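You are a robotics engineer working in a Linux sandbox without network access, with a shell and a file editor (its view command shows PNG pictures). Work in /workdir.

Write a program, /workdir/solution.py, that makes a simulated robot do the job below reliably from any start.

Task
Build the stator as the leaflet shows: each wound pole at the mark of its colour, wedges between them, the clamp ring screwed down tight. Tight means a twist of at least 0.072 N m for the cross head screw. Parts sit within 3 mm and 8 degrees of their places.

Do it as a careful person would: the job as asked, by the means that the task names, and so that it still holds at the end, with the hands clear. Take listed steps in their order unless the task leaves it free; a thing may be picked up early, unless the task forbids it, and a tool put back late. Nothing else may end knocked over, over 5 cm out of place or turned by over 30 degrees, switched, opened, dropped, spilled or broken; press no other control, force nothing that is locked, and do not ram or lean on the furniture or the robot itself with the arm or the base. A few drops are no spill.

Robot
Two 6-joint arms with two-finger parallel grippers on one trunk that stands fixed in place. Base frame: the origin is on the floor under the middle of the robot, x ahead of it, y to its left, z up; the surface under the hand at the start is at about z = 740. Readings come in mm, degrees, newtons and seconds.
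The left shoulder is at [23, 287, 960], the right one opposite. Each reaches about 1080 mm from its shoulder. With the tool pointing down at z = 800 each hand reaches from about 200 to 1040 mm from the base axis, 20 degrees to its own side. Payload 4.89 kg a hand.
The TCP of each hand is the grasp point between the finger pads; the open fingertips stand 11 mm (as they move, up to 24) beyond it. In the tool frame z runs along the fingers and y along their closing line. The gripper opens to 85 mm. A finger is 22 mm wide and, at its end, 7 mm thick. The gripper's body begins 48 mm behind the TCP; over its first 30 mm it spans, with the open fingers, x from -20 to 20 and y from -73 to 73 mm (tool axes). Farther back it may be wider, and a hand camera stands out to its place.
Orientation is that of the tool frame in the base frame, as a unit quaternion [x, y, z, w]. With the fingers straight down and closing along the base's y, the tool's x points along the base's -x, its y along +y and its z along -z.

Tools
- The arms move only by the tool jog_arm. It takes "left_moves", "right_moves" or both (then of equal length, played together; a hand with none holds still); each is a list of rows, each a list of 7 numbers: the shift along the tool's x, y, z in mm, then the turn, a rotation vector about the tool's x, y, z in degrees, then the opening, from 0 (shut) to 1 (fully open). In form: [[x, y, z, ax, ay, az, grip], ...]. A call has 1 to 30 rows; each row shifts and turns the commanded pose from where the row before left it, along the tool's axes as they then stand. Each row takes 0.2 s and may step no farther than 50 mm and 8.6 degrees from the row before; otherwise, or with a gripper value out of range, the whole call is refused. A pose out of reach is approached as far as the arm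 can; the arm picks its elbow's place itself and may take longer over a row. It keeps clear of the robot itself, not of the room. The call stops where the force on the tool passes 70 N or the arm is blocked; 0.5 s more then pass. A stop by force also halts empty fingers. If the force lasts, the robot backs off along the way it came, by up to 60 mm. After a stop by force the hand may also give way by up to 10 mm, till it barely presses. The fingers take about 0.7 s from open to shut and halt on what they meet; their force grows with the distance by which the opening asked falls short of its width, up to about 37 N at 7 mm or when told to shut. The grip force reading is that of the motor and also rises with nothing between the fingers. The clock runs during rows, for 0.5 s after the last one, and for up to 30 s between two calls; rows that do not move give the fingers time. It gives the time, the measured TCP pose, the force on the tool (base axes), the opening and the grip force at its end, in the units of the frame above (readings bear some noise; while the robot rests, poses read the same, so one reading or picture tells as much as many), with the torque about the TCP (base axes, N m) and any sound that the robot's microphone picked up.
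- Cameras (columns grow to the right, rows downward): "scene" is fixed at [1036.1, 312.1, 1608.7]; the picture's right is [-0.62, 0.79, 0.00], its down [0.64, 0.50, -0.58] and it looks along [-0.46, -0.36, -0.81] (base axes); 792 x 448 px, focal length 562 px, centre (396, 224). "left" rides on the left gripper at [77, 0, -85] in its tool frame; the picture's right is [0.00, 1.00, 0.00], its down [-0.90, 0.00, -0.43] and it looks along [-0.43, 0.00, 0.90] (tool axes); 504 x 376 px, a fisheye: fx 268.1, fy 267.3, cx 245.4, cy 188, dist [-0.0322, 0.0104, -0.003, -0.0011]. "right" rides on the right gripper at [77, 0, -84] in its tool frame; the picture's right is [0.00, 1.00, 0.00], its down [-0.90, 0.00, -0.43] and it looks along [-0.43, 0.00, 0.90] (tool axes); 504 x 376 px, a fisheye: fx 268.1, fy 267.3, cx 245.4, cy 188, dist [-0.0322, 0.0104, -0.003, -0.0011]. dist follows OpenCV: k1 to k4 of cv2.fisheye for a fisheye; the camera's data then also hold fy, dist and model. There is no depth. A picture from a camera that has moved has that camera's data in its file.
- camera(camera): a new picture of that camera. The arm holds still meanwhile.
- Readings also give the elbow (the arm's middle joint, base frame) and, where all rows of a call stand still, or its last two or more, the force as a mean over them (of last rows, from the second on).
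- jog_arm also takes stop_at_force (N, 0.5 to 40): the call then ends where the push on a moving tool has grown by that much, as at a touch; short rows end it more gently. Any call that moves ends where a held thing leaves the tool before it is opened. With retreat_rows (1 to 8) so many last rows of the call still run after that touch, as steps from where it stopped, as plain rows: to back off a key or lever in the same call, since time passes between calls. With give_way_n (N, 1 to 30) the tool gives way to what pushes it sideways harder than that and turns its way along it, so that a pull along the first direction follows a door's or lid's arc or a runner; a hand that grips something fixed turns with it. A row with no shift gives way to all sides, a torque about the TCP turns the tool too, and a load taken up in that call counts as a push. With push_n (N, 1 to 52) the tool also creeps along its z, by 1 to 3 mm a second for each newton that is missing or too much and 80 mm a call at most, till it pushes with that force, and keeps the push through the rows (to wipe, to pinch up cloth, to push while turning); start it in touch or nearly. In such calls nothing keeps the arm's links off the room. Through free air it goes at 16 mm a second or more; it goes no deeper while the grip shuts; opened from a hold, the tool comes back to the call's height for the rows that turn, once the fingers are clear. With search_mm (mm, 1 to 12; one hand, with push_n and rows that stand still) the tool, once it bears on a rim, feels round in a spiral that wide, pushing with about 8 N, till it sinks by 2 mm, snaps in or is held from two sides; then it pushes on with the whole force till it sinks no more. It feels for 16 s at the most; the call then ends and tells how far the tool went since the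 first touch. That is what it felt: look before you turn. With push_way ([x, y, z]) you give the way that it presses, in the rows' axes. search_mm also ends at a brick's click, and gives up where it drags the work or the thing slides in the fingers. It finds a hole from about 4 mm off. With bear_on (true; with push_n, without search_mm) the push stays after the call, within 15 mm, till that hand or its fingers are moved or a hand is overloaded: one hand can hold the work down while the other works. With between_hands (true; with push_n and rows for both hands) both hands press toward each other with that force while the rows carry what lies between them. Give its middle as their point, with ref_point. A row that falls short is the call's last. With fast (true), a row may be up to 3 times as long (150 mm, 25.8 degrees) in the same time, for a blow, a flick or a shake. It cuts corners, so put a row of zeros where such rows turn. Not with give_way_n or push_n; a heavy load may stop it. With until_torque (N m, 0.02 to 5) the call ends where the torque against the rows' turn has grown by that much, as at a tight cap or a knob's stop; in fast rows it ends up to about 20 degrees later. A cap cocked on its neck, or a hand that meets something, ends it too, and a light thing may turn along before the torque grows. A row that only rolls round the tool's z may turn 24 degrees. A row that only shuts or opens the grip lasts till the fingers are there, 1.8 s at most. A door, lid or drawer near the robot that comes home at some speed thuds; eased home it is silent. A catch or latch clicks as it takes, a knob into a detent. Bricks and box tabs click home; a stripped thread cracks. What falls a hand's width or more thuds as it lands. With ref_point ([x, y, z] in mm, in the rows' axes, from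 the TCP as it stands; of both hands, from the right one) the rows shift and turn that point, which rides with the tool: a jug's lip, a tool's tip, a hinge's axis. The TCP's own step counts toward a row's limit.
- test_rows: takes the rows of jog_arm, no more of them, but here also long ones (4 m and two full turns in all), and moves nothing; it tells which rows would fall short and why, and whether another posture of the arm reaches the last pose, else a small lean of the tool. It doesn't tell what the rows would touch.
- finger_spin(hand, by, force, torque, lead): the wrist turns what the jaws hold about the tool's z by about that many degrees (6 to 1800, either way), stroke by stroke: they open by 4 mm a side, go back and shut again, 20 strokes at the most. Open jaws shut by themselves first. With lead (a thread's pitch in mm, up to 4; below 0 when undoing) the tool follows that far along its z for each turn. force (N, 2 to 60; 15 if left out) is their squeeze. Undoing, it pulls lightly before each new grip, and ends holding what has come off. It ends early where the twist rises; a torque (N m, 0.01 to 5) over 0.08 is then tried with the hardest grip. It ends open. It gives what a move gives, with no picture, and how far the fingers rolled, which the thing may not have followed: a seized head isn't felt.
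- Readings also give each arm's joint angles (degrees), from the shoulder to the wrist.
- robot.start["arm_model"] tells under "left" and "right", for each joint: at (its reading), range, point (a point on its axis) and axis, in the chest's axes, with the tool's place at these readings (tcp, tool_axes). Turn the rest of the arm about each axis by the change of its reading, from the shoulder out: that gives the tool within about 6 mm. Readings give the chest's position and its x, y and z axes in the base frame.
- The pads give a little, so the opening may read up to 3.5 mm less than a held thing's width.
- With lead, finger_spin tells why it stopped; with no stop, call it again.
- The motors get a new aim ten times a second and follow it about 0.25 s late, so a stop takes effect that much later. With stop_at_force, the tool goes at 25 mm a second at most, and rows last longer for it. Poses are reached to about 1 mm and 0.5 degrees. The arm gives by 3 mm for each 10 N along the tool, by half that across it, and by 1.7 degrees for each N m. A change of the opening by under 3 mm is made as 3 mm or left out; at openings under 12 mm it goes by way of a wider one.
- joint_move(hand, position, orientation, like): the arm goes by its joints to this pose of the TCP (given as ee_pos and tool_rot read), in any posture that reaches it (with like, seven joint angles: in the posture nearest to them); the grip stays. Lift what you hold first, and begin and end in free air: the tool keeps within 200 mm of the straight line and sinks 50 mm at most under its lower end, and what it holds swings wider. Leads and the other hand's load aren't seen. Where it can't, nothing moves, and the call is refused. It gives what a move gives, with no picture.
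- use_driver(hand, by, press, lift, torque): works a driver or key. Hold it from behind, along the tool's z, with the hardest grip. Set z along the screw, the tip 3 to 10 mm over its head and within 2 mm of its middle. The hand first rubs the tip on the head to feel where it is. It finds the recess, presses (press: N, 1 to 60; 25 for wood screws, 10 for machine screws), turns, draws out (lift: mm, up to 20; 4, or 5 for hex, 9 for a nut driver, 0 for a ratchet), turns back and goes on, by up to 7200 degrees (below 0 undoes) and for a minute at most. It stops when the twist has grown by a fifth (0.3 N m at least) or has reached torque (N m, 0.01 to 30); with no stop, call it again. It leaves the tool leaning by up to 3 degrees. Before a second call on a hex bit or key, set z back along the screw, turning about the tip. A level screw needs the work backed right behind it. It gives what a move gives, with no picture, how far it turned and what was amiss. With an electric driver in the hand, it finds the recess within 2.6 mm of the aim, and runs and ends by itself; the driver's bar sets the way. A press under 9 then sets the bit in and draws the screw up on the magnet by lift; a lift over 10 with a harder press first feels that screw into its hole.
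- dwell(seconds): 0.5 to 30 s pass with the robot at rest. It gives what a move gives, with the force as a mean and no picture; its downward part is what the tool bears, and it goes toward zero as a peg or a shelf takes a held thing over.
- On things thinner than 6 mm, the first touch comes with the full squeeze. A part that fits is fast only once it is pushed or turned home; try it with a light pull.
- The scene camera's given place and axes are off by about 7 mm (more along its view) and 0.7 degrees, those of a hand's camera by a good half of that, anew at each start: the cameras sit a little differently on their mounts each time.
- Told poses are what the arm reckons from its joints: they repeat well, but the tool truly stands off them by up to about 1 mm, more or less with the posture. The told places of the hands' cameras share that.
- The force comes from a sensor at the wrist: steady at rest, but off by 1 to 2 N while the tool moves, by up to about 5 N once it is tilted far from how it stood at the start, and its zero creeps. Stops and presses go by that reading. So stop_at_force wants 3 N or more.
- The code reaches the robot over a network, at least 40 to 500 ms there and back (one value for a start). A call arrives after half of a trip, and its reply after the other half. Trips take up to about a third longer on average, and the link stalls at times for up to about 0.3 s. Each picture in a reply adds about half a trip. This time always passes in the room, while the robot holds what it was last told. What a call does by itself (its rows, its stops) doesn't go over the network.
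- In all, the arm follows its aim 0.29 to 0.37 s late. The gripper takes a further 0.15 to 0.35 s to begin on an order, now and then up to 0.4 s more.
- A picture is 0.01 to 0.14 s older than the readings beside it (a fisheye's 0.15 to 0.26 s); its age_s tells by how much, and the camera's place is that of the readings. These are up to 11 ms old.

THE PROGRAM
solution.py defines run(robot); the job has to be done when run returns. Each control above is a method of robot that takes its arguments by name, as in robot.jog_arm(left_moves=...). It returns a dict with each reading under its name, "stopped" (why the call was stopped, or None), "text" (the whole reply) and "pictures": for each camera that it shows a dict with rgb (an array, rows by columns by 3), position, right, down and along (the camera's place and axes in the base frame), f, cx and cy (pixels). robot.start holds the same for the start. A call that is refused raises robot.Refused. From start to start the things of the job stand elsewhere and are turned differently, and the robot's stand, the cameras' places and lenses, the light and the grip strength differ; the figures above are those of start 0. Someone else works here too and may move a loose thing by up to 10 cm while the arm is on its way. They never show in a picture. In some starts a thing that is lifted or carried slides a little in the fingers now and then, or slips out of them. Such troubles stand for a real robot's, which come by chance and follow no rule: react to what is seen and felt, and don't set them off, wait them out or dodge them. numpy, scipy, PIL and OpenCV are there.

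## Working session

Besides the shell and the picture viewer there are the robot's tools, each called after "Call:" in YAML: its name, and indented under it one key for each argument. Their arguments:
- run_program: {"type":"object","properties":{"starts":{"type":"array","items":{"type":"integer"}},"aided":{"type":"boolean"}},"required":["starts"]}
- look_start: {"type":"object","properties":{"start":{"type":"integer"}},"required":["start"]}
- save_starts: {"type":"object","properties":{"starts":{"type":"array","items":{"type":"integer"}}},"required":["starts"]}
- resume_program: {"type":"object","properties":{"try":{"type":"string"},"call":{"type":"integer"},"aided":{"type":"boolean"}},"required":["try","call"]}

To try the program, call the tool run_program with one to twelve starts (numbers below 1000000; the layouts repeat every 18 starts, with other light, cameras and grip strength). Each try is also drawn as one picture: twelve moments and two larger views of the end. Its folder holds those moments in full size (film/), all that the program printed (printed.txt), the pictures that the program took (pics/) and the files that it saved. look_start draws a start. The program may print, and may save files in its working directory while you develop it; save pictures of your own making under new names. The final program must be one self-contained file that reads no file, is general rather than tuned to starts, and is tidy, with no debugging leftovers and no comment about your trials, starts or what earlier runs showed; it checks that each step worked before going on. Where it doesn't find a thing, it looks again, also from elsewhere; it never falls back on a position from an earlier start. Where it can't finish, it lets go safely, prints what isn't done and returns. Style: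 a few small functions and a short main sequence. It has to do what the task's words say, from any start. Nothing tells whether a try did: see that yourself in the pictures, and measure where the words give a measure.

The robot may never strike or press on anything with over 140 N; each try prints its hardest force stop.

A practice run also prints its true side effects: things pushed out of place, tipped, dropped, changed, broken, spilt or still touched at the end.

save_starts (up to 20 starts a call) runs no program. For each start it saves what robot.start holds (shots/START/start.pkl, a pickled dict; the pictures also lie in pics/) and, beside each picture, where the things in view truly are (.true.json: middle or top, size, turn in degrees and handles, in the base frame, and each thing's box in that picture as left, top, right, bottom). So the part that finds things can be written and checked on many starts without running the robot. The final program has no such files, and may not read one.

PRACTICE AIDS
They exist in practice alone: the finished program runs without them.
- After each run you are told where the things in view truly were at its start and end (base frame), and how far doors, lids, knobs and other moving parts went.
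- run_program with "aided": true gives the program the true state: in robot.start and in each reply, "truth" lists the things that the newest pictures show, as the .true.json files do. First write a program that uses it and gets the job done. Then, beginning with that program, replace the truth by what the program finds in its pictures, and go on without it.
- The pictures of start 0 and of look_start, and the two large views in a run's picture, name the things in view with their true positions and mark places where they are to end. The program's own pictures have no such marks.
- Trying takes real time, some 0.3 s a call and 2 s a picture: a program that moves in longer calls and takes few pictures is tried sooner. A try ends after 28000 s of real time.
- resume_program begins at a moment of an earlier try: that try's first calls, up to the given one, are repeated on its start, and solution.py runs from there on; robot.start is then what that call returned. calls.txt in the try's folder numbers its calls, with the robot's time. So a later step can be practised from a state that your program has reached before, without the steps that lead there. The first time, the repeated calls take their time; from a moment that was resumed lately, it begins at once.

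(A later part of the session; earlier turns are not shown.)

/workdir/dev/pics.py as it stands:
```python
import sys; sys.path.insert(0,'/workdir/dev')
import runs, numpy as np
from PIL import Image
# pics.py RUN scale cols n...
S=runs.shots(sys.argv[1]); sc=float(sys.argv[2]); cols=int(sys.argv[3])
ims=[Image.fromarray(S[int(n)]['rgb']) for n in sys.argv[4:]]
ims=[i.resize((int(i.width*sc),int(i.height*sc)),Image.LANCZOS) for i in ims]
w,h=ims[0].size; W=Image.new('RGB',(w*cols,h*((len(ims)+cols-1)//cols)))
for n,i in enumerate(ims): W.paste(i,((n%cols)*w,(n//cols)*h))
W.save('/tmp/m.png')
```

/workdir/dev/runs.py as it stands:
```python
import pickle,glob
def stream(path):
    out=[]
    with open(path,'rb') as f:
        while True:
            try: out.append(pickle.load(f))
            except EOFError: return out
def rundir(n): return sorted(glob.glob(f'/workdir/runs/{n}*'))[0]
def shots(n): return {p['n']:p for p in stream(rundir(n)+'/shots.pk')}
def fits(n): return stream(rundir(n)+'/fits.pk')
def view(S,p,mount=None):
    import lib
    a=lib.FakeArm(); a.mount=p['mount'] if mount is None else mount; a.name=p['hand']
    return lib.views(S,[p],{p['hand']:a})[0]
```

Call:
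run_program:
  starts: [3002,3064,3034,3033,3057,2006]
  aided: true

```text
start 3002: the program ran to its end; ended at 1930 s after 1013 calls; force stops 0; side effects: none; picture: runs/043_start3002/film.png
truly, at the start (base frame, mm): insulating disc middle [905.0, -214.0, 749.0], turned 87.0 degrees; red wound pole middle [792.0, -36.0, 768.0], turned -102.0 degrees; yellow wound pole middle [854.0, 13.0, 768.0], turned -100.0 degrees; blue wound pole middle [1051.0, -140.0, 768.0], turned -76.0 degrees; red wound pole middle [741.0, 56.0, 768.0], turned -94.0 degrees; yellow wound pole middle [861.0, -77.0, 768.0], turned -119.0 degrees; blue wound pole middle [995.0, 29.0, 768.0], turned -112.0 degrees; slot wedge middle [550.0, -44.0, 771.0], turned -90.0 degrees; slot wedge middle [500.0, -44.0, 771.0], turned -90.0 degrees; slot wedge middle [450.0, -44.0, 771.0], turned -90.0 degrees; slot wedge middle [550.0, -94.0, 771.0], turned -90.0 degrees; slot wedge middle [500.0, -94.0, 771.0], turned -90.0 degrees; slot wedge middle [450.0, -94.0, 771.0], turned -90.0 degrees; clamp ring middle [502.0, -243.0, 745.0], turned -128.0 degrees; cross head screw middle [556.0, 25.0, 753.0], turned -180.0 degrees; cross head screw middle [520.0, 25.0, 753.0], turned -180.0 degrees
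truly, at the end (base frame, mm): insulating disc middle [710.0, -164.0, 757.0], turned 87.0 degrees; red wound pole middle [668.0, -165.0, 778.0], turned -180.0 degrees; yellow wound pole middle [731.0, -128.0, 778.0], turned 60.0 degrees; blue wound pole middle [732.0, -201.0, 778.0], turned -60.0 degrees; red wound pole middle [752.0, -164.0, 778.0], turned 0.0 degrees; yellow wound pole middle [689.0, -201.0, 778.0], turned -120.0 degrees; blue wound pole middle [688.0, -128.0, 778.0], turned 120.0 degrees; slot wedge middle [748.0, -142.0, 777.0], turned 31.0 degrees; slot wedge middle [710.0, -121.0, 777.0], turned 90.0 degrees; slot wedge middle [671.0, -143.0, 777.0], turned 149.0 degrees; slot wedge middle [747.0, -186.0, 777.0], turned -30.0 degrees; slot wedge middle [672.0, -187.0, 777.0], turned -149.0 degrees; slot wedge middle [710.0, -209.0, 777.0], turned -90.0 degrees; clamp ring middle [710.0, -174.0, 793.0], turned -180.0 degrees
Looking again: the blue pole slipped out of the fingers.
Looking again: no hand can take the blue pole where it is needed.
Looking again: no hand can take the blue pole where it is needed.
Looking again: no hand can take the blue pole where it is needed.
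Looking again: no hand can take the blue pole where it is needed.
The stator is built and its screws are tight.

start 3064: the program ran to its end; ended at 2433 s after 1135 calls; force stops 0; side effects: none; picture: runs/043_start3064/film.png
truly, at the start (base frame, mm): insulating disc middle [962.0, 82.0, 749.0], turned 0.0 degrees; red wound pole middle [740.0, -6.0, 768.0], turned -12.0 degrees; yellow wound pole middle [833.0, 98.0, 768.0], turned 23.0 degrees; blue wound pole middle [868.0, 217.0, 768.0], turned -4.0 degrees; red wound pole middle [652.0, -63.0, 768.0], turned 25.0 degrees; yellow wound pole middle [762.0, 114.0, 768.0], turned 5.0 degrees; blue wound pole middle [859.0, 271.0, 768.0], turned 6.0 degrees; slot wedge middle [745.0, -250.0, 771.0], turned 0.0 degrees; slot wedge middle [745.0, -300.0, 771.0], turned 0.0 degrees; slot wedge middle [745.0, -350.0, 771.0], turned 0.0 degrees; slot wedge middle [795.0, -250.0, 771.0], turned 0.0 degrees; slot wedge middle [795.0, -300.0, 771.0], turned 0.0 degrees; slot wedge middle [795.0, -350.0, 771.0], turned 0.0 degrees; clamp ring middle [940.0, -283.0, 745.0], turned -4.0 degrees; cross head screw middle [675.0, -244.0, 753.0], turned -90.0 degrees; cross head screw middle [675.0, -280.0, 753.0], turned -90.0 degrees
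truly, at the end (base frame, mm): insulating disc middle [865.0, -90.0, 757.0], turned 0.0 degrees; red wound pole middle [865.0, -132.0, 778.0], turned -90.0 degrees; yellow wound pole middle [828.0, -69.0, 778.0], turned 150.0 degrees; blue wound pole middle [828.0, -112.0, 778.0], turned -150.0 degrees; red wound pole middle [865.0, -48.0, 778.0], turned 90.0 degrees; yellow wound pole middle [901.0, -111.0, 778.0], turned -30.0 degrees; blue wound pole middle [902.0, -69.0, 778.0], turned 30.0 degrees; slot wedge middle [887.0, -52.0, 777.0], turned 59.0 degrees; slot wedge middle [821.0, -90.0, 777.0], turned -178.0 degrees; slot wedge middle [909.0, -90.0, 777.0], turned 0.0 degrees; slot wedge middle [843.0, -129.0, 777.0], turned -119.0 degrees; slot wedge middle [887.0, -128.0, 777.0], turned -61.0 degrees; slot wedge middle [843.0, -52.0, 777.0], turned 120.0 degrees; clamp ring middle [860.0, -82.0, 793.0], turned 30.0 degrees; cross head screw middle [941.0, -90.0, 789.0], turned -168.0 degrees; cross head screw middle [827.0, -24.0, 789.0], turned -87.0 degrees
Looking again: the blue pole is not where it was.
The stator is built and its screws are tight.

start 3034: the program ran to its end; ended at 2013 s after 1117 calls; force stops 0; side effects: none; picture: runs/043_start3034/film.png
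truly, at the start (base frame, mm): insulating disc middle [822.0, -206.0, 749.0], turned -178.0 degrees; red wound pole middle [695.0, 35.0, 768.0], turned -104.0 degrees; yellow wound pole middle [861.0, -85.0, 768.0], turned -84.0 degrees; blue wound pole middle [839.0, 47.0, 768.0], turned 175.0 degrees; red wound pole middle [791.0, -20.0, 768.0], turned 137.0 degrees; yellow wound pole middle [892.0, 24.0, 768.0], turned -99.0 degrees; blue wound pole middle [988.0, 36.0, 768.0], turned -122.0 degrees; slot wedge middle [500.0, 5.0, 771.0], turned -90.0 degrees; slot wedge middle [450.0, 5.0, 771.0], turned -90.0 degrees; slot wedge middle [400.0, 5.0, 771.0], turned -90.0 degrees; slot wedge middle [500.0, -45.0, 771.0], turned -90.0 degrees; slot wedge middle [450.0, -45.0, 771.0], turned -90.0 degrees; slot wedge middle [400.0, -45.0, 771.0], turned -90.0 degrees; clamp ring middle [460.0, -191.0, 745.0], turned -119.0 degrees; cross head screw middle [506.0, 75.0, 753.0], turned 180.0 degrees; cross head screw middle [470.0, 75.0, 753.0], turned 180.0 degrees
truly, at the end (base frame, mm): insulating disc middle [660.0, -115.0, 757.0], turned -165.0 degrees; red wound pole middle [702.0, -115.0, 778.0], turned 1.0 degrees; yellow wound pole middle [639.0, -151.0, 778.0], turned -120.0 degrees; blue wound pole middle [639.0, -79.0, 778.0], turned 120.0 degrees; red wound pole middle [618.0, -115.0, 778.0], turned -180.0 degrees; yellow wound pole middle [681.0, -79.0, 778.0], turned 60.0 degrees; blue wound pole middle [681.0, -152.0, 778.0], turned -60.0 degrees; slot wedge middle [660.0, -159.0, 777.0], turned -90.0 degrees; slot wedge middle [698.0, -138.0, 777.0], turned -30.0 degrees; slot wedge middle [622.0, -94.0, 777.0], turned 150.0 degrees; slot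 wedge middle [621.0, -137.0, 777.0], turned -150.0 degrees; slot wedge middle [698.0, -93.0, 777.0], turned 30.0 degrees; slot wedge middle [660.0, -71.0, 777.0], turned 91.0 degrees; clamp ring middle [668.0, -110.0, 793.0], turned -60.0 degrees
Looking again: the disc slipped out of the fingers.
Looking again: the driver slipped out of the fingers.
Looking again: no hand can take the driver where it is needed.
Looking again: no hand can take the driver where it is needed.
Looking again: no hand can take the driver where it is needed.
Looking again: no hand can take the driver where it is needed.
Looking again: no hand can take the driver where it is needed.
Looking again: no hand can take the driver where it is needed.
Looking again: no hand can take the driver where it is needed.
Looking again: no hand can take the driver where it is needed.
Looking again: no hand can take the driver where it is needed.
Looking again: no hand can take the driver where it is needed.
Looking again: no hand can take the driver where it is needed.
Looking again: no hand can take the driver where it is needed.
Looking again: no hand can take the driver where it is needed.
Looking again: no hand can take the driver where it is needed.
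Looking again: no hand can take the driver where it is needed.
Looking again: no hand can take the driver where it is needed.
Looking again: no hand can take the driver where it is needed.
Looking again: no hand can take the driver where it is needed.
Looking again: no hand can take the driver where it is needed.
Stopped, as too many tries failed. Not done: screw (1 to tighten).

start 3033: the program ran to its end; ended at 2243 s after 1271 calls; force stops 0; side effects: none; picture: runs/043_start3033/film.png
truly, at the start (base frame, mm): insulating disc middle [941.0, 81.0, 749.0], turned -81.0 degrees; red wound pole middle [710.0, 2.0, 768.0], turned -28.0 degrees; yellow wound pole middle [697.0, 119.0, 768.0], turned 31.0 degrees; blue wound pole middle [815.0, 110.0, 768.0], turned -9.0 degrees; red wound pole middle [846.0, 42.0, 768.0], turned 8.0 degrees; yellow wound pole middle [692.0, 62.0, 768.0], turned 0.0 degrees; blue wound pole middle [843.0, 256.0, 768.0], turned -6.0 degrees; slot wedge middle [745.0, -250.0, 771.0], turned 0.0 degrees; slot wedge middle [745.0, -300.0, 771.0], turned 0.0 degrees; slot wedge middle [745.0, -350.0, 771.0], turned 0.0 degrees; slot wedge middle [795.0, -250.0, 771.0], turned 0.0 degrees; slot wedge middle [795.0, -300.0, 771.0], turned 0.0 degrees; slot wedge middle [795.0, -350.0, 771.0], turned 0.0 degrees; clamp ring middle [940.0, -287.0, 745.0], turned -28.0 degrees; cross head screw middle [675.0, -244.0, 753.0], turned -90.0 degrees; cross head screw middle [675.0, -280.0, 753.0], turned -90.0 degrees
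truly, at the end (base frame, mm): insulating disc middle [865.0, -90.0, 757.0], turned -81.0 degrees; red wound pole middle [865.0, -133.0, 778.0], turned -90.0 degrees; yellow wound pole middle [828.0, -69.0, 778.0], turned 150.0 degrees; blue wound pole middle [829.0, -111.0, 778.0], turned -150.0 degrees; red wound pole middle [865.0, -47.0, 778.0], turned 90.0 degrees; yellow wound pole middle [902.0, -112.0, 778.0], turned -30.0 degrees; blue wound pole middle [902.0, -69.0, 778.0], turned 30.0 degrees; slot wedge middle [822.0, -90.0, 777.0], turned 180.0 degrees; slot wedge middle [888.0, -52.0, 777.0], turned 60.0 degrees; slot wedge middle [909.0, -90.0, 777.0], turned 0.0 degrees; slot wedge middle [887.0, -128.0, 777.0], turned -60.0 degrees; slot wedge middle [843.0, -128.0, 777.0], turned -120.0 degrees; slot wedge middle [843.0, -51.0, 777.0], turned 120.0 degrees; clamp ring middle [860.0, -83.0, 793.0], turned 30.0 degrees; cross head screw middle [827.0, -24.0, 789.0], turned -124.0 degrees; cross head screw middle [941.0, -90.0, 789.0], turned -97.0 degrees
Looking again: the red pole slipped out of the fingers.
Looking again: the blue pole slipped out of the fingers.
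The stator is built and its screws are tight.

start 3057: the program ran to its end; ended at 1617 s after 873 calls; force stops 0; side effects: none; picture: runs/043_start3057/film.png
truly, at the start (base frame, mm): insulating disc middle [833.0, -225.0, 749.0], turned 164.0 degrees; red wound pole middle [817.0, -115.0, 768.0], turned -18.0 degrees; yellow wound pole middle [873.0, -123.0, 768.0], turned -105.0 degrees; blue wound pole middle [949.0, -128.0, 768.0], turned -137.0 degrees; red wound pole middle [806.0, -33.0, 768.0], turned -67.0 degrees; yellow wound pole middle [844.0, 37.0, 768.0], turned -20.0 degrees; blue wound pole middle [994.0, -58.0, 768.0], turned -92.0 degrees; slot wedge middle [500.0, -44.0, 771.0], turned -90.0 degrees; slot wedge middle [450.0, -44.0, 771.0], turned -90.0 degrees; slot wedge middle [400.0, -44.0, 771.0], turned -90.0 degrees; slot wedge middle [500.0, -94.0, 771.0], turned -90.0 degrees; slot wedge middle [450.0, -94.0, 771.0], turned -90.0 degrees; slot wedge middle [400.0, -94.0, 771.0], turned -90.0 degrees; clamp ring middle [452.0, -231.0, 745.0], turned -161.0 degrees; cross head screw middle [506.0, 25.0, 753.0], turned -180.0 degrees; cross head screw middle [470.0, 25.0, 753.0], turned -180.0 degrees
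truly, at the end (base frame, mm): insulating disc middle [660.0, -164.0, 757.0], turned 165.0 degrees; red wound pole middle [617.0, -164.0, 778.0], turned -180.0 degrees; yellow wound pole middle [639.0, -202.0, 778.0], turned -120.0 degrees; blue wound pole middle [681.0, -202.0, 778.0], turned -60.0 degrees; red wound pole middle [703.0, -165.0, 778.0], turned 0.0 degrees; yellow wound pole middle [681.0, -129.0, 778.0], turned 60.0 degrees; blue wound pole middle [639.0, -128.0, 778.0], turned 120.0 degrees; slot wedge middle [622.0, -188.0, 777.0], turned -150.0 degrees; slot wedge middle [699.0, -187.0, 777.0], turned -30.0 degrees; slot wedge middle [698.0, -144.0, 777.0], turned 31.0 degrees; slot wedge middle [660.0, -209.0, 777.0], turned -89.0 degrees; slot wedge middle [622.0, -142.0, 777.0], turned 149.0 degrees; slot wedge middle [660.0, -120.0, 777.0], turned 89.0 degrees; clamp ring middle [660.0, -174.0, 793.0], turned -180.0 degrees; cross head screw middle [726.0, -127.0, 789.0], turned 94.0 degrees; cross head screw middle [660.0, -241.0, 789.0], turned 116.0 degrees
The stator is built and its screws are tight.

start 2006: the program ran to its end; ended at 3099 s after 1408 calls; force stops 0; side effects: none; picture: runs/043_start2006/film.png
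truly, at the start (base frame, mm): insulating disc middle [920.0, 74.0, 749.0], turned -99.0 degrees; red wound pole middle [811.0, 83.0, 768.0], turned 4.0 degrees; yellow wound pole middle [828.0, 157.0, 768.0], turned -175.0 degrees; blue wound pole middle [867.0, 252.0, 768.0], turned -95.0 degrees; red wound pole middle [727.0, -56.0, 768.0], turned 20.0 degrees; yellow wound pole middle [765.0, 150.0, 768.0], turned 42.0 degrees; blue wound pole middle [660.0, 103.0, 768.0], turned 81.0 degrees; slot wedge middle [745.0, -250.0, 771.0], turned 0.0 degrees; slot wedge middle [745.0, -300.0, 771.0], turned 0.0 degrees; slot wedge middle [745.0, -350.0, 771.0], turned 0.0 degrees; slot wedge middle [795.0, -250.0, 771.0], turned 0.0 degrees; slot wedge middle [795.0, -300.0, 771.0], turned 0.0 degrees; slot wedge middle [795.0, -350.0, 771.0], turned 0.0 degrees; clamp ring middle [919.0, -361.0, 745.0], turned 170.0 degrees; cross head screw middle [675.0, -244.0, 753.0], turned -90.0 degrees; cross head screw middle [675.0, -280.0, 753.0], turned -90.0 degrees
truly, at the end (base frame, mm): insulating disc middle [865.0, -90.0, 757.0], turned -99.0 degrees; red wound pole middle [865.0, -132.0, 778.0], turned -90.0 degrees; yellow wound pole middle [902.0, -111.0, 778.0], turned -30.0 degrees; blue wound pole middle [828.0, -112.0, 778.0], turned -149.0 degrees; red wound pole middle [865.0, -48.0, 778.0], turned 90.0 degrees; yellow wound pole middle [828.0, -68.0, 778.0], turned 150.0 degrees; blue wound pole middle [902.0, -69.0, 778.0], turned 30.0 degrees; slot wedge middle [887.0, -128.0, 777.0], turned -60.0 degrees; slot wedge middle [752.0, -317.0, 761.0], turned 32.0 degrees; slot wedge middle [750.0, -396.0, 755.0], turned 90.0 degrees; slot wedge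 middle [842.0, -52.0, 777.0], turned 120.0 degrees; slot wedge middle [844.0, -129.0, 777.0], turned -121.0 degrees; slot wedge middle [821.0, -89.0, 777.0], turned 179.0 degrees; clamp ring middle [919.0, -361.0, 745.0], turned 170.0 degrees; cross head screw middle [675.0, -244.0, 753.0], turned -90.0 degrees; cross head screw middle [675.0, -280.0, 753.0], turned -90.0 degrees
Looking again: the wedge slipped out of the fingers.
Looking again: the fingers did not get round the wedge.
Looking again: the wedge is not where it was.
Looking again: the wedge is not where it was.
Looking again: the fingers did not get round the wedge.
Looking again: the fingers did not get round the wedge.
Looking again: the wedge is not where it was.
Looking again: the wedge is not where it was.
Looking again: the fingers did not get round the wedge.
Looking again: the wedge is not where it was.
Looking again: the wedge is not where it was.
Looking again: the fingers did not get round the wedge.
Looking again: the fingers did not get round the wedge.
Looking again: the fingers did not get round the wedge.
Looking again: no hand can take the wedge where it is needed.
Looking again: the fingers did not get round the wedge.
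Looking again: no hand can take the wedge where it is needed.
Looking again: the fingers did not get round the wedge.
Looking again: the fingers did not get round the wedge.
Looking again: the fingers did not get round the wedge.
Looking again: the fingers did not get round the wedge.
Looking again: the fingers did not get round the wedge.
Looking again: the fingers did not get round the wedge.
Looking again: the fingers did not get round the wedge.
Looking again: the fingers did not get round the wedge.
Looking again: no hand can take the wedge where it is needed.
Looking again: the fingers did not get round the wedge.
Looking again: no hand can take the wedge where it is needed.
Looking again: the fingers did not get round the wedge.
Looking again: the fingers did not get round the wedge.
Looking again: the fingers did not get round the wedge.
Looking again: the wedge is not where it was.
Looking again: the fingers did not get round the wedge.
Looking again: the wedge is not where it was.
Looking again: the fingers did not get round the wedge.
Looking again: the fingers did not get round the wedge.
Stopped, as too many tries failed. Not done: wedge (2 to put in), clamp ring (1 to put in), screw (3 to put in), screw (3 to tighten).
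```

```bash
cd /workdir; for r in 3002 3034 3033 3064; do echo == $r; grep -E 'SLID|FAILURE|END|Traceback|Error' runs/043_start$r/log.txt | cut -c1-230 | head -9; done; echo == 2006;  grep -E 'SLID|FAILURE' runs/043_start2006/log.txt | cut -c1-230 | head -8
```

```text
== 3002
[165 324s] SLID blue pole travel/jog tool [93.5, 13.2, 53.3] base [-45.6, 32.8, -92.8] tilt 1 -> 90 at [948.0, 63.0, 756.0] w 0.0
[165 324s] FAILURE the blue pole slipped out of the fingers
[234 514s] FAILURE no hand can take the blue pole where it is needed
[251 544s] FAILURE no hand can take the blue pole where it is needed
[265 577s] FAILURE no hand can take the blue pole where it is needed
[279 609s] FAILURE no hand can take the blue pole where it is needed
[318 690s] SLID blue pole travel/jog tool [0.2, 0.2, 3.8] base [-0.2, 0.2, -3.8] tilt 1 -> 0 at [632.0, -311.0, 844.0] w 12.0
[1013 1930s] END 325 MB
== 3034
[46 104s] FAILURE the disc slipped out of the fingers
[836 1506s] FAILURE the driver slipped out of the fingers
[851 1532s] FAILURE no hand can take the driver where it is needed
[865 1559s] FAILURE no hand can take the driver where it is needed
[879 1583s] FAILURE no hand can take the driver where it is needed
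[893 1610s] FAILURE no hand can take the driver where it is needed
[907 1636s] FAILURE no hand can take the driver where it is needed
[921 1660s] FAILURE no hand can take the driver where it is needed
[935 1686s] FAILURE no hand can take the driver where it is needed
== 3033
[98 209s] SLID red pole travel/jog tool [70.8, 21.2, 82.0] base [-18.8, 54.5, -94.1] tilt 1 -> 90 at [833.0, 66.0, 756.0] w 0.0
[98 209s] FAILURE the red pole slipped out of the fingers
[206 461s] SLID yellow pole lower/jog tool [0.6, 0.3, 2.9] base [-0.5, -0.3, -2.9] tilt 0 -> 0 at [902.0, -112.0, 778.0] w 12.0
[270 593s] SLID blue pole travel/jog tool [81.1, 0.3, 141.2] base [1.7, 0.2, -162.8] tilt 1 -> 0 at [844.0, 258.0, 768.0] w 0.0
[270 593s] FAILURE the blue pole slipped out of the fingers
[1271 2243s] END 318 MB
== 3064
[152 366s] FAILURE the blue pole is not where it was
[1135 2433s] END 325 MB
== 2006
[89 193s] SLID red pole travel/jog tool [-0.1, -0.5, 2.9] base [0.1, -0.5, -2.9] tilt 1 -> 0 at [866.0, -133.0, 845.0] w 12.0
[270 512s] SLID wedge travel/jog tool [15.4, -37.9, 76.9] base [29.5, -28.3, -76.9] tilt 1 -> 0 at [795.0, -300.0, 771.0] w 0.0
[270 512s] FAILURE the wedge slipped out of the fingers
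[356 672s] FAILURE the fingers did not get round the wedge
[377 714s] FAILURE the wedge is not where it was
[398 759s] FAILURE the wedge is not where it was
[434 846s] FAILURE the fingers did not get round the wedge
[461 900s] FAILURE the fingers did not get round the wedge
```

View /workdir/runs/043_start3034/film.png

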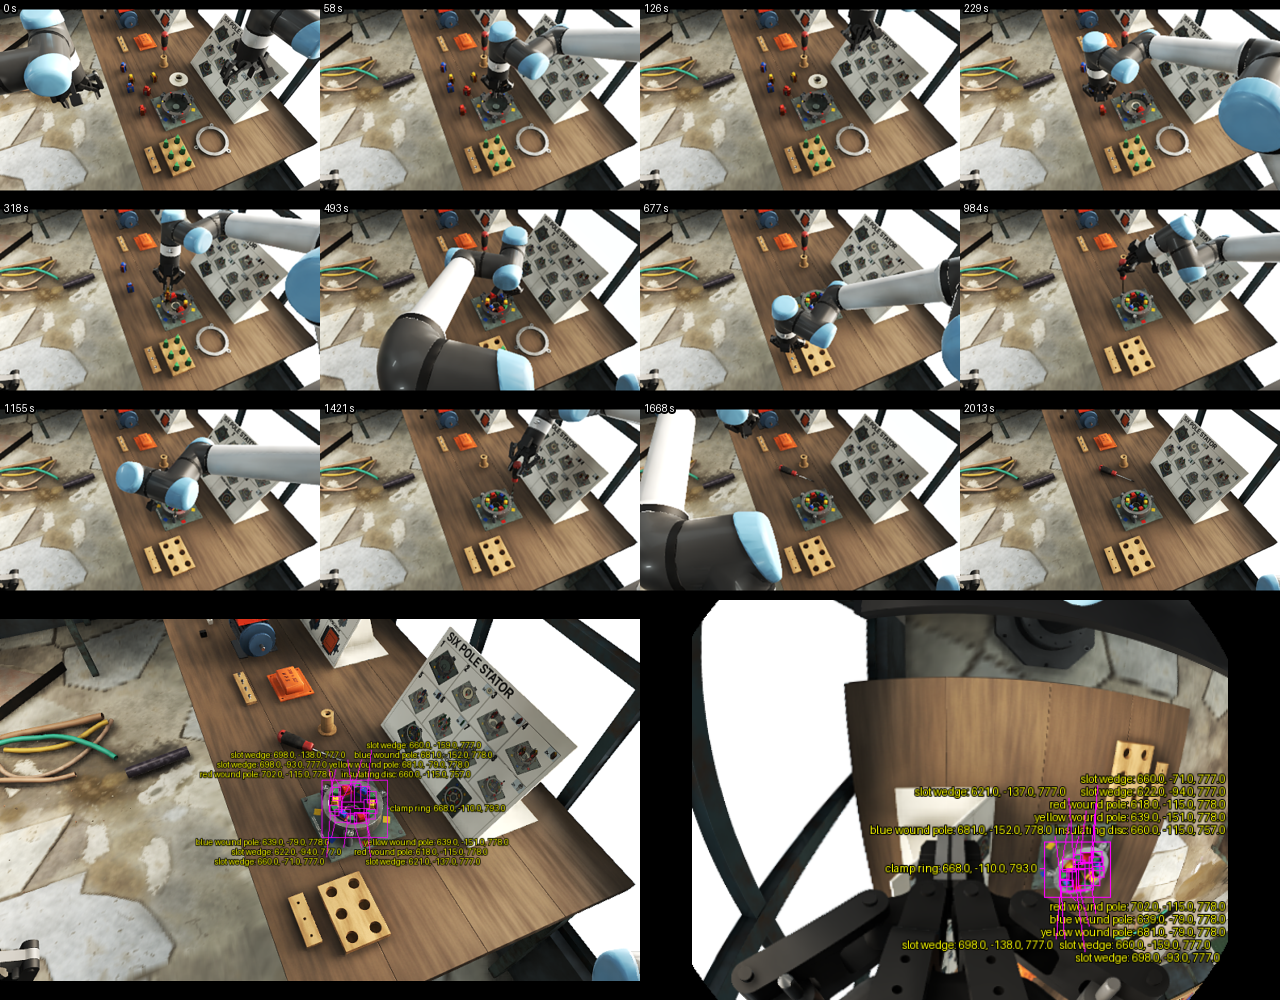

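```bash
cd /workdir; awk -F'[][ ]' '$2>=822 && $2<=851' runs/043_start3034/log.txt | grep -vE 'sightings|survey|park' | cut -c1-250 | head -40; grep -E '^\[8(4[0-9]|5[01]) ' runs/043_start3034/log.txt | grep FIT | cut -c1-200; ls runs/043_start3034/*.pkl | tail -30 | sort -t e -k4 -n | tail -3; grep -h 'driver slipped' runs/*/log.txt runs/*/printed.txt | wc -l
```

```text
[822 1484s]   mv turn_screw/jog r 2 {'push_n': 10, 'until_torque': 0.5} [662.8, -186.7, 976.4] F [1.9, -1.7, 8.3] Mz 0.15 w 32.9  
[823 1485s]   mv turn_screw/jog r 2 {'push_n': 10, 'until_torque': 0.5} [664.4, -186.8, 976.4] F [1.9, -1.0, 7.4] Mz 0.17 w 32.9  
[824 1486s]   mv turn_screw/jog r 3 {'push_n': 10, 'until_torque': 0.5} [665.3, -187.0, 976.4] F [2.7, -0.8, 8.2] Mz 0.17 w 32.9  
[825 1487s]   mv turn_screw/jog r 2 {'push_n': 10, 'until_torque': 0.5} [666.9, -188.5, 976.2] F [2.2, 0.2, 7.7] Mz 0.07 w 32.9  
[826 1488s]   mv turn_screw/jog r 2 {'push_n': 10, 'until_torque': 0.5} [667.5, -191.3, 976.3] F [3.3, -0.1, 9.0] Mz 0.03 w 32.9  
[827 1489s]   mv turn_screw/jog r 2 {'push_n': 10, 'until_torque': 0.5} [667.9, -191.1, 976.3] F [2.5, -0.3, 9.1] Mz -0.1 w 32.9  
[828 1490s]   mv turn_screw/jog r 2 {'push_n': 10, 'until_torque': 0.5} [667.8, -192.9, 976.1] F [2.0, 0.1, 8.3] Mz -0.16 w 32.9  
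[829 1492s]   mv turn_screw/jog r 3 {'push_n': 10, 'until_torque': 0.5} [666.8, -194.4, 976.1] F [1.4, -0.3, 11.1] Mz -0.19 w 32.9  
[830 1492s]   mv turn_screw/jog r 2 {'push_n': 10, 'until_torque': 0.5} [666.7, -195.7, 976.1] F [0.8, -1.0, 9.8] Mz -0.13 w 32.9  
[831 1494s]   mv turn_screw/jog r 2 {'push_n': 10, 'until_torque': 0.5} [665.2, -196.7, 975.8] F [0.4, -0.5, 10.9] Mz -0.13 w 32.9  
[832 1495s]   mv turn_screw/jog r 2 {'push_n': 10, 'until_torque': 0.5} [663.5, -198.0, 976.0] F [0.2, -1.0, 9.8] Mz -0.07 w 32.9  
[832 1495s] STROKE tip [-0.8, 0.7, -6.4] -> [-0.2, 0.0, -8.0]  (134.0, [780.0, 798.0], [-2.3, 0.9])
[833 1496s]   mv swing_back/jog r 1  [663.2, -197.1, 996.2] F [0.5, 0.3, 0.3] Mz -0.13 w 32.9  
[834 1501s]   mv swing_back/jog r 25  [660.2, -187.7, 995.1] F [1.0, -1.2, -1.4] Mz -0.02 w 32.9  
[835 1501s] FIT see_held/see_held driver pic [101] 0.48->0.64 d [-0.9, -0.4, -0.1, -0.4, 0.4, -0.0] at [664.5, -193.3, 814.1] 106 
[835 1501s] FIT see_held/see_held driver pic [101] 0.57->0.64 d [-0.9, -0.0, -0.1, 0.0, 0.4, -0.0] at [664.4, -193.4, 814.1] 106 
[835 1501s] TIP [128.7, -2.0, 127.5] axis [-0.5, 0.2] pad [10.2, 2.2, 176.7]
[836 1506s]   mv travel/jog r 17  [955.4, -173.2, 1013.2] F [2.3, 0.7, -1.5] Mz -0.06 w 0.0 stopped in row 17 (right hand): the held thing left the tool; the commanded pose is now the measured one {'heard': 'thud'}
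[836 1506s] FAILURE the driver slipped out of the fingers
[837 1510s]   mv travel/jog r 18  [349.7, -399.6, 1149.2] F [-0.4, -0.4, 0.7] Mz -0.02 w 0.0  
[838 1514s]   mv travel/jog l 18  [869.0, 98.6, 1079.2] F [0.1, -0.6, 1.2] Mz -0.05 w 0.0  
[840 1516s]   mv travel/jog l 4  [719.4, 100.1, 1080.8] F [-0.1, -0.1, 1.9] Mz -0.03 w 0.0  
[842 1518s]   mv travel/jog l 6  [500.6, 100.9, 1079.7] F [0.1, 0.0, 1.0] Mz -0.02 w 0.0  
[844 1521s]   mv travel/jog l 11  [349.5, 398.9, 1150.7] F [-0.3, -0.7, 0.9] Mz -0.04 w 0.0  
[845 1525s]   mv travel/jog r 18  [870.2, -101.6, 1078.7] F [0.7, 0.1, -0.1] Mz -0.02 w 0.0  
[847 1527s]   mv travel/jog r 4  [720.3, -100.6, 1079.8] F [0.0, -0.1, 0.3] Mz -0.01 w 0.0  
[849 1529s]   mv travel/jog r 6  [500.1, -99.1, 1079.7] F [0.2, -0.2, 0.3] Mz -0.01 w 0.0  
[851 1532s]   mv travel/jog r 11  [348.9, -399.4, 1149.5] F [0.0, 0.3, 0.3] Mz 0.0 w 0.0  
[851 1532s] FAILURE no hand can take the driver where it is needed
[851 1532s] FIT sightings/locate driver pic [107, 104] 0.06->0.08 d [-0.3, 7.7, 0.0, 0.0, 0.0, 0.0] at [545.7, -104.3, 746.0] 0 
[851 1532s] FIT sightings/locate driver pic [102] 0.08->0.14 d [9.9, -8.5, 0.0, 0.0, 0.0, 0.0] at [1051.9, -132.5, 746.0] 0 
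[851 1532s] FIT sightings/locate driver pic [105, 102] 0.01->0.03 d [7.0, -2.4, 0.0, 0.0, 0.0, 0.0] at [913.0, -102.4, 740.0] 0 
[851 1532s] FIT sightings/locate driver pic [105, 102] 0.06->0.45 d [10.2, -73.6, 0.0, 0.0, 0.0, 41.3] at [813.7, -173.6, 756.2] 41 
[851 1532s] FIT sightings/locate driver pic [105, 102] 0.01->0.05 d [5.9, 0.0, 0.0, 0.0, 0.0, 0.0] at [971.9, -48.0, 740.0] 0 
[851 1532s] FIT sightings/locate driver pic [106, 107] -0.02->0.06 d [6.1, -5.2, 0.0, 0.0, 0.0, 0.0] at [588.1, -361.2, 740.0] 0 
runs/043_start3034/state437.pkl
runs/043_start3034/state62.pkl
runs/043_start3034/state88.pkl
3
```

```bash
cd /workdir; awk -F'[][ ]' '$2>=270 && $2<=378' runs/043_start2006/log.txt | grep -vE 'survey|park|mv (travel|fingers|settle|release|press_home)' | grep -vE 'sightings.*(screw|driver|clamp)' | grep -E 'wedge|take|FAIL' | cut -c1-230 | head -70
```

```text
[270 512s] SLID wedge travel/jog tool [15.4, -37.9, 76.9] base [29.5, -28.3, -76.9] tilt 1 -> 0 at [795.0, -300.0, 771.0] w 0.0
[270 512s] FAILURE the wedge slipped out of the fingers
[286 538s] FIT sightings/locate wedge pic [37, 38] 0.22->0.48 d [-3.7, -3.4, 0.0, 0.0, 0.0, 4.6] at [794.3, -351.4, 744.0] 5 
[286 538s] FIT sightings/locate wedge pic [37, 38] 0.32->0.49 d [-1.6, -1.1, 0.0, 0.0, 0.0, 115.4] at [796.4, -301.1, 744.0] 115 
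[286 538s] FIT sightings/locate wedge pic [37, 38] 0.08->0.31 d [1.7, -10.7, 0.0, 0.0, 0.0, 172.5] at [743.7, -382.7, 744.0] 173 
[286 538s] FIT sightings/locate wedge pic [37, 38] 0.23->0.35 d [7.2, -10.1, 0.0, -0.0, -0.0, -148.1] at [753.2, -314.1, 744.0] -148 
[286 538s] FIT sightings/locate wedge pic [37, 38] 0.24->0.35 d [-4.1, 12.9, 0.0, -0.0, -0.0, -141.6] at [753.9, -315.1, 744.0] -142 
[286 538s] FIT sightings/locate wedge pic [37, 38] 0.25->0.31 d [-1.3, 12.5, 0.0, -0.0, -0.0, -177.2] at [744.7, -387.5, 744.0] -177 
[286 538s] FIT sightings/locate wedge pic [37, 38] 0.20->0.32 d [-4.6, 7.3, 0.0, 0.0, 0.0, 64.7] at [745.4, -396.7, 740.0] 65 
[286 538s] FIT sightings/locate wedge pic [37, 38] 0.01->0.57 d [33.0, 29.8, 0.0, -0.0, -0.0, -95.2] at [755.5, -374.2, 747.0] -95 
[286 538s] FIT sightings/locate wedge pic [37, 38] 0.02->0.51 d [27.8, -26.7, 0.0, 0.0, -0.0, 82.6] at [750.3, -430.7, 745.3] 173 
[286 538s] FIT sightings/locate wedge pic [37, 38] 0.03->0.54 d [35.4, 29.9, 0.0, 0.0, 0.0, -97.7] at [757.9, -374.1, 745.3] 172 
[286 538s] FIT sightings/locate wedge pic [37, 38] 0.18->0.35 d [-3.6, 9.6, 0.0, -0.0, -0.0, -167.0] at [758.4, -318.4, 740.0] -167 
[286 538s] FIT sightings/locate wedge pic [37, 38] 0.02->0.49 d [11.1, 32.3, 0.0, 0.0, 0.0, -60.4] at [745.6, -295.7, 747.0] -60 
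[286 538s] FIT sightings/locate wedge pic [37, 38] 0.03->0.58 d [6.6, 30.0, 0.0, 0.0, -0.0, -56.5] at [741.1, -298.0, 745.3] 33 
[286 538s] FIT sightings/locate wedge pic [37, 38] 0.03->0.56 d [38.2, -17.2, 0.0, -0.0, -0.0, 124.3] at [772.7, -345.2, 745.3] 34 
[286 538s] FIT sightings/locate wedge pic [37, 38] 0.20->0.51 d [-11.4, 6.4, 0.0, 0.0, 0.0, 121.8] at [798.6, -353.6, 740.0] 122 
[286 538s] FIT sightings/locate wedge pic [37, 38] 0.18->0.35 d [4.8, -12.3, 0.0, -0.0, -0.0, -147.3] at [754.8, -316.3, 740.0] -147 
[286 538s] FIT sightings/locate wedge pic [37, 38] 0.04->0.49 d [23.1, 8.5, 0.0, 0.0, 0.0, -60.6] at [745.6, -295.5, 747.0] -61 
[286 538s] FIT sightings/locate wedge pic [37, 38] 0.07->0.58 d [18.5, 5.9, 0.0, 0.0, -0.0, -56.3] at [741.0, -298.1, 745.3] 34 
[286 538s] FIT sightings/locate wedge pic [37, 38] 0.05->0.55 d [50.2, -41.1, 0.0, -0.0, -0.0, 124.3] at [772.7, -345.1, 745.3] 34 
[286 538s] FIT sightings/locate wedge pic [37, 38] 0.23->0.52 d [-9.4, 2.6, 0.0, 0.0, 0.0, 0.0] at [796.6, -301.4, 740.0] 0 
[286 538s] FIT sightings/locate wedge pic [37, 38] 0.19->0.31 d [0.2, -10.3, 0.0, 0.0, 0.0, 156.5] at [750.2, -386.3, 740.0] 156 
[286 538s] FIT sightings/locate wedge pic [37, 38] 0.09->0.57 d [33.0, 2.8, 0.0, -0.0, -0.0, -94.9] at [755.5, -373.2, 747.0] -95 
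[286 538s] FIT sightings/locate wedge pic [37, 38] 0.03->0.50 d [27.6, 7.4, 0.0, -0.0, -0.0, -91.0] at [750.1, -368.6, 745.3] -1 
[286 538s] FIT sightings/locate wedge pic [37, 38] -0.01->0.54 d [35.6, 2.6, 0.0, 0.0, 0.0, -97.9] at [758.1, -373.4, 745.3] 172 
[286 538s] FIT sightings/locate wedge pic [37, 34] 0.09->0.15 d [-0.2, 6.1, 0.0, 0.0, 0.0, 143.4] at [921.8, -177.9, 740.0] 143 
[286 538s] FIT sightings/locate wedge pic [37, 38] 0.00->0.16 d [-14.8, 8.2, 0.0, 0.0, 0.0, 130.5] at [819.2, -363.8, 740.0] 130 
[286 538s] FIT sightings/locate wedge pic [37, 38] 0.19->0.52 d [11.2, -4.1, 0.0, 0.0, 0.0, -1.8] at [797.2, -352.1, 740.0] -2 
[286 538s] FIT sightings/locate wedge pic [37, 38] 0.14->0.38 d [22.3, -0.7, 0.0, 0.0, 0.0, 126.8] at [780.8, -348.7, 747.0] 127 
[286 538s] FIT sightings/locate wedge pic [37, 38] 0.12->0.46 d [18.6, 1.8, 0.0, 0.0, 0.0, 124.5] at [777.1, -346.2, 745.3] -146 
[286 538s] FIT sightings/locate wedge pic [37, 38] 0.14->0.43 d [-12.8, 46.9, 0.0, -0.0, 0.0, -54.7] at [745.7, -301.1, 745.3] -145 
[286 538s] STATE wedge
[286 538s] PLAN wedge [796.0, -301.0, 744.0] ('right', 0.0, [821.0, -90.0, 750.0], [-1.0, 634.0, 811.0, -0.0, 0.0, 26.0])
[286 538s] PLAN wedge [796.0, -301.0, 744.0] ('right', 0.0, [821.0, -90.0, 750.0], [-1.0, 634.0, 811.0, -0.0, 0.0, 26.0])
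[290 552s] FIT approach/locate wedge pic [40] 0.43->0.68 d [-0.5, 1.9, 0.0, -0.0, -0.0, -114.3] at [795.8, -299.2, 744.0] 1 | true slot wedg d[-0.9, -0.8, -0.5] yaw 0.0 tilt 0 z [744.0, 799.0]
[290 552s] PLAN wedge [796.0, -299.0, 744.0] ('right', 0.0, [844.0, -128.0, 750.0], [-1.0, 634.0, 811.0, 0.0, 0.0, 92.0])
[293 556s] FIT approach/locate wedge pic [41] 0.57->0.66 d [-0.5, -0.5, 0.0, 0.0, 0.0, 0.6] at [795.3, -299.8, 744.0] 2 | true slot wedg d[-0.4, -0.2, -0.5] yaw 0.0 tilt 0 z [744.0, 799.0]
[293 556s] PLAN wedge [795.0, -300.0, 744.0] ('right', 0.0, [844.0, -128.0, 750.0], [-1.0, 633.0, 811.0, 0.0, 0.0, 93.0])
[294 557s]   mv take/jog r 2  [795.0, -299.6, 835.9] F [-0.5, -0.1, 0.0] Mz 0.03 w 25.9  
[295 560s]   mv take/jog r 9 {'stop_at_force': 5} [794.7, -300.0, 811.6] F [-0.6, -0.1, 0.2] Mz 0.03 w 25.9  
[300 565s]   mv take/jog r 3  [795.2, -300.0, 835.9] F [-0.7, -0.4, -0.5] Mz -0.02 w 13.9  
[303 570s] FIT see_held/see_held wedge pic [42] 0.36->0.64 d [1.4, 1.2, 0.0, -0.0, -0.0, 0.0] at [845.7, -127.1, 820.4] -120 | true slot wedg d[-1.6, -0.7, 0.1] yaw -119.0 tilt 0 z [820.0, 875.0]
[303 570s] FIT see_held/see_held wedge pic [42] 0.47->0.61 d [-0.0, -0.0, 1.9, -0.0, -0.5, -0.0] at [844.9, -126.7, 822.3] -120 | true slot wedg d[-0.6, -1.3, -1.8] yaw -119.0 tilt 0 z [820.0, 875.0]
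[303 570s] FIT see_held/see_held wedge pic [42] 0.47->0.62 d [1.9, -0.0, -0.8, 0.0, 0.3, 0.0] at [845.9, -127.2, 819.6] -120 | true slot wedg d[-2.0, -0.5, 0.9] yaw -119.0 tilt 0 z [820.0, 875.0]
[315 590s] SEAT wedge ([0.4, -1.2, -0.5], 0, [750.0, 805.0])
[315 590s] STATE wedge
[315 590s] PLAN wedge [794.0, -351.0, 744.0] ('right', 0.0, [821.0, -90.0, 750.0], [-5.0, 625.0, 811.0, -0.0, -0.0, -80.0])
[315 590s] PLAN wedge [794.0, -351.0, 744.0] ('right', 0.0, [821.0, -90.0, 750.0], [-5.0, 625.0, 811.0, -0.0, -0.0, -80.0])
[319 594s] FIT approach/locate wedge pic [43] 0.33->0.66 d [1.6, 0.2, 0.0, 0.0, 0.0, -4.4] at [795.9, -351.2, 744.0] 0 | true slot wedg d[-1.0, 1.2, -0.5] yaw 0.0 tilt 0 z [744.0, 799.0]
[319 594s] PLAN wedge [796.0, -351.0, 744.0] ('right', 0.0, [821.0, -90.0, 750.0], [-5.0, 627.0, 811.0, -0.0, -0.0, -85.0])
[320 595s]   mv take/jog r 2  [795.8, -350.8, 837.2] F [-0.9, -0.4, 0.0] Mz 0.04 w 25.9  
[321 598s]   mv take/jog r 9 {'stop_at_force': 5} [795.9, -350.7, 810.6] F [-0.7, 0.0, 0.0] Mz 0.03 w 25.9  
[323 600s]   mv take/jog r 3  [796.1, -350.7, 835.6] F [-0.9, -0.4, -0.6] Mz 0.01 w 13.9  
[326 607s] FIT see_held/see_held wedge pic [44] 0.45->0.57 d [-1.6, -0.5, 0.0, -0.0, -0.0, -0.0] at [821.2, -91.2, 818.6] -180 | true slot wedg d[-0.2, -0.9, -0.1] yaw -180.0 tilt 1 z [818.0, 873.0]
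[326 607s] FIT see_held/see_held wedge pic [44] 0.47->0.60 d [0.0, 0.0, -1.6, -0.0, 1.7, 0.0] at [821.2, -91.1, 817.0] -180 | true slot wedg d[-0.2, -1.9, 1.5] yaw -180.0 tilt 1 z [818.0, 873.0]
[326 607s] FIT see_held/see_held wedge pic [44] 0.47->0.60 d [0.8, 0.0, -2.7, -0.0, 2.1, 0.0] at [821.2, -90.6, 815.9] -180 | true slot wedg d[-0.2, -2.6, 2.6] yaw -180.0 tilt 1 z [818.0, 873.0]
[336 624s] SEAT wedge ([-0.4, 0.8, -0.5], 0, [750.0, 805.0])
[336 624s] STATE wedge
[336 624s] PLAN wedge [756.0, -374.0, 747.0] ('right', 105, [615.0, -236.0, 740.0], [-25.0, 590.0, 767.0, 19.0, 42.0, 117.0])
[336 624s] PLAN wedge [756.0, -374.0, 747.0] ('right', 105, [615.0, -236.0, 740.0], [-25.0, 590.0, 767.0, 19.0, 42.0, 117.0])
[349 646s] FIT approach/locate wedge pic [45, 46, 47, 48] 0.23->0.36 d [2.0, 15.3, 0.0, 0.0, 0.0, 174.5] at [755.1, -386.2, 740.0] 175 | true slot wedg d[-5.0, -9.8, -12.5] yaw 90.0 tilt 109 z [740.0, 771.0]
[349 646s] FIT approach/locate wedge pic [45, 46, 47, 48] 0.02->0.58 d [25.5, -22.3, 0.0, 0.0, 0.0, 92.2] at [751.0, -423.9, 747.0] 92 | true slot wedg d[0.0, 0.4, 8.1] yaw 90.0 tilt 109 z [740.0, 771.0]
[349 646s] FIT approach/locate wedge pic [45, 46, 47, 48] 0.03->0.58 d [20.3, 32.8, 0.0, 0.0, 0.0, -87.4] at [745.8, -368.7, 745.3] 3 | true slot wedg d[2.9, 0.2, 9.6] yaw 90.0 tilt 109 z [740.0, 771.0]
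[349 646s] FIT approach/locate wedge pic [45, 46, 47, 48] 0.02->0.58 d [22.3, -22.6, 0.0, 0.0, -0.0, 91.9] at [747.9, -424.2, 745.3] 2 | true slot wedg d[2.9, 0.7, 9.6] yaw 90.0 tilt 109 z [740.0, 771.0]
[349 646s] PLAN wedge [751.0, -424.0, 747.0] ('right', 75, [658.0, -174.0, 747.0], [-9.0, 577.0, 762.0, -0.0, 0.0, 11.0])
[353 658s] FIT approach/locate wedge pic [45, 46, 47, 49] 0.08->0.30 d [5.2, 12.1, 0.0, -0.0, -0.0, -166.0] at [755.2, -384.3, 740.0] -166 | true slot wedg d[-5.1, -11.6, -12.5] yaw 90.0 tilt 109 z [740.0, 771.0]
[353 658s] FIT approach/locate wedge pic [45, 46, 47, 49] 0.04->0.54 d [28.9, -27.1, 0.0, 0.0, 0.0, 92.8] at [751.4, -423.6, 747.0] 93 | true slot wedg d[-0.1, 0.1, 8.1] yaw 90.0 tilt 109 z [740.0, 771.0]
[353 658s] FIT approach/locate wedge pic [45, 46, 47, 49] 0.04->0.53 d [23.4, 27.6, 0.0, 0.0, 0.0, -87.6] at [745.9, -368.8, 745.3] 2 | true slot wedg d[2.9, 0.3, 9.6] yaw 90.0 tilt 109 z [740.0, 771.0]
[353 658s] FIT approach/locate wedge pic [45, 46, 47, 49] 0.04->0.55 d [25.3, -27.5, 0.0, 0.0, -0.0, 91.8] at [747.8, -423.9, 745.3] 2 | true slot wedg d[3.0, 0.4, 9.6] yaw 90.0 tilt 109 z [740.0, 771.0]
```

```bash
cd /workdir; awk -F'[][ ]' '$2>=205 && $2<=271' runs/043_start2006/log.txt | grep -E 'PLAN|SEAT|take|approach|FAIL|SLID|^\[2(6[6-9]|7.) ' | cut -c1-230 | tail -32; python3 dev/pics.py 043_start2006 1 3 $(grep -E '^\[2(5|6)[0-9] .*FIT approach' runs/043_start2006/log.txt | grep -o 'pic \[[0-9]*' | tr -d 'pic [' | tail -2) 38 45 46 47
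```

```text
[214 421s] SEAT blue pole ([1.2, -0.2, -1.5], 0, [750.0, 807.0])
[214 421s] PLAN wedge [745.0, -252.0, 744.0] ('right', 0.0, [888.0, -128.0, 750.0], [3.0, 592.0, 811.0, -0.0, 0.0, 88.0])
[214 421s] PLAN wedge [745.0, -252.0, 744.0] ('right', 0.0, [888.0, -128.0, 750.0], [3.0, 592.0, 811.0, -0.0, 0.0, 88.0])
[220 435s] FIT approach/locate wedge pic [29] 0.41->0.65 d [0.5, 2.3, 0.0, 0.0, 0.0, -0.6] at [745.2, -249.7, 744.0] 0 | true slot wedg d[-0.3, -0.3, -0.5] yaw 0.0 tilt 0 z [744.0, 799.0]
[220 435s] PLAN wedge [745.0, -250.0, 744.0] ('right', 0.0, [888.0, -128.0, 750.0], [3.0, 593.0, 811.0, -0.0, 0.0, 87.0])
[221 436s]   mv take/jog r 2  [744.9, -249.5, 836.0] F [-0.2, -0.1, 0.0] Mz 0.02 w 25.9  
[222 439s]   mv take/jog r 9 {'stop_at_force': 5} [744.8, -249.6, 811.3] F [0.0, -0.3, 0.0] Mz 0.03 w 25.9  
[224 442s]   mv take/jog r 3  [744.9, -249.5, 836.8] F [-0.3, -0.2, -1.0] Mz 0.0 w 13.9  
[239 464s] SEAT wedge ([-0.6, -0.5, -0.5], 0, [750.0, 805.0])
[239 464s] PLAN wedge [795.0, -251.0, 744.0] ('right', 0.0, [843.0, -52.0, 750.0], [3.0, 643.0, 811.0, -0.0, -0.0, -84.0])
[239 464s] PLAN wedge [795.0, -251.0, 744.0] ('right', 0.0, [843.0, -52.0, 750.0], [3.0, 643.0, 811.0, -0.0, -0.0, -84.0])
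[243 470s] FIT approach/locate wedge pic [31] 0.47->0.66 d [0.4, 0.9, 0.0, 0.0, 0.0, -8.8] at [795.8, -250.3, 744.0] 0 | true slot wedg d[-0.9, 0.3, -0.5] yaw 0.0 tilt 0 z [744.0, 799.0]
[243 470s] PLAN wedge [796.0, -250.0, 744.0] ('right', 0.0, [843.0, -52.0, 750.0], [3.0, 643.0, 811.0, 0.0, -0.0, -93.0])
[244 471s]   mv take/jog r 2  [796.0, -250.2, 836.9] F [-0.6, -0.6, 0.3] Mz 0.02 w 25.9  
[245 474s]   mv take/jog r 9 {'stop_at_force': 5} [795.8, -250.2, 811.2] F [-0.7, -0.2, 0.1] Mz 0.01 w 25.9  
[247 477s]   mv take/jog r 3  [796.1, -250.2, 835.8] F [-0.7, -0.2, -0.9] Mz 0.02 w 13.9  
[259 498s] SEAT wedge ([-1.1, -0.4, -0.5], 0, [750.0, 805.0])
[259 498s] PLAN wedge [745.0, -303.0, 744.0] ('right', 0.0, [844.0, -128.0, 750.0], [-1.0, 582.0, 811.0, 0.0, 0.0, 92.0])
[259 498s] PLAN wedge [745.0, -303.0, 744.0] ('right', 0.0, [844.0, -128.0, 750.0], [-1.0, 582.0, 811.0, 0.0, 0.0, 92.0])
[263 502s] FIT approach/locate wedge pic [33] 0.44->0.67 d [-0.4, 3.8, 0.0, 0.0, 0.0, -0.0] at [744.2, -299.6, 744.0] 1 | true slot wedg d[0.7, -0.4, -0.5] yaw 0.0 tilt 0 z [744.0, 799.0]
[263 502s] PLAN wedge [744.0, -300.0, 744.0] ('right', 0.0, [844.0, -128.0, 750.0], [-1.0, 582.0, 811.0, 0.0, 0.0, 92.0])
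[264 504s]   mv take/jog r 2  [744.4, -300.1, 837.1] F [-0.4, -0.2, -0.2] Mz 0.02 w 25.9  
[265 506s]   mv take/jog r 9 {'stop_at_force': 5} [744.6, -299.0, 811.0] F [-0.4, -0.4, 0.3] Mz 0.02 w 25.9  
[266 507s]   mv settle/jog r 1  [744.0, -300.0, 812.6] F [-0.6, -0.1, -0.1] Mz 0.04 w 25.9  
[267 509s]   mv fingers/jog r 1  [743.9, -300.1, 812.8] F [-0.3, -0.3, -0.2] Mz 0.04 w 13.9  
[268 510s]   mv take/jog r 3  [743.6, -300.0, 836.8] F [-0.6, -0.6, -0.7] Mz 0.0 w 13.9  
[269 511s]   mv travel/jog r 2  [744.1, -300.0, 889.0] F [-0.3, -0.7, -0.4] Mz 0.01 w 13.9  
[270 512s] SLID wedge travel/jog tool [15.4, -37.9, 76.9] base [29.5, -28.3, -76.9] tilt 1 -> 0 at [795.0, -300.0, 771.0] w 0.0
[270 512s]   mv travel/jog r 16  [765.3, -271.4, 888.7] F [-0.7, -0.5, -0.5] Mz 0.01 w 0.0 stopped in row 4 (right hand): the held thing left the tool; the commanded pose is now the measured one 
[270 512s] FAILURE the wedge slipped out of the fingers
[271 513s]   mv travel/jog r 1  [765.3, -271.2, 929.7] F [-0.4, -0.2, -0.8] Mz 0.01 w 0.0  
```

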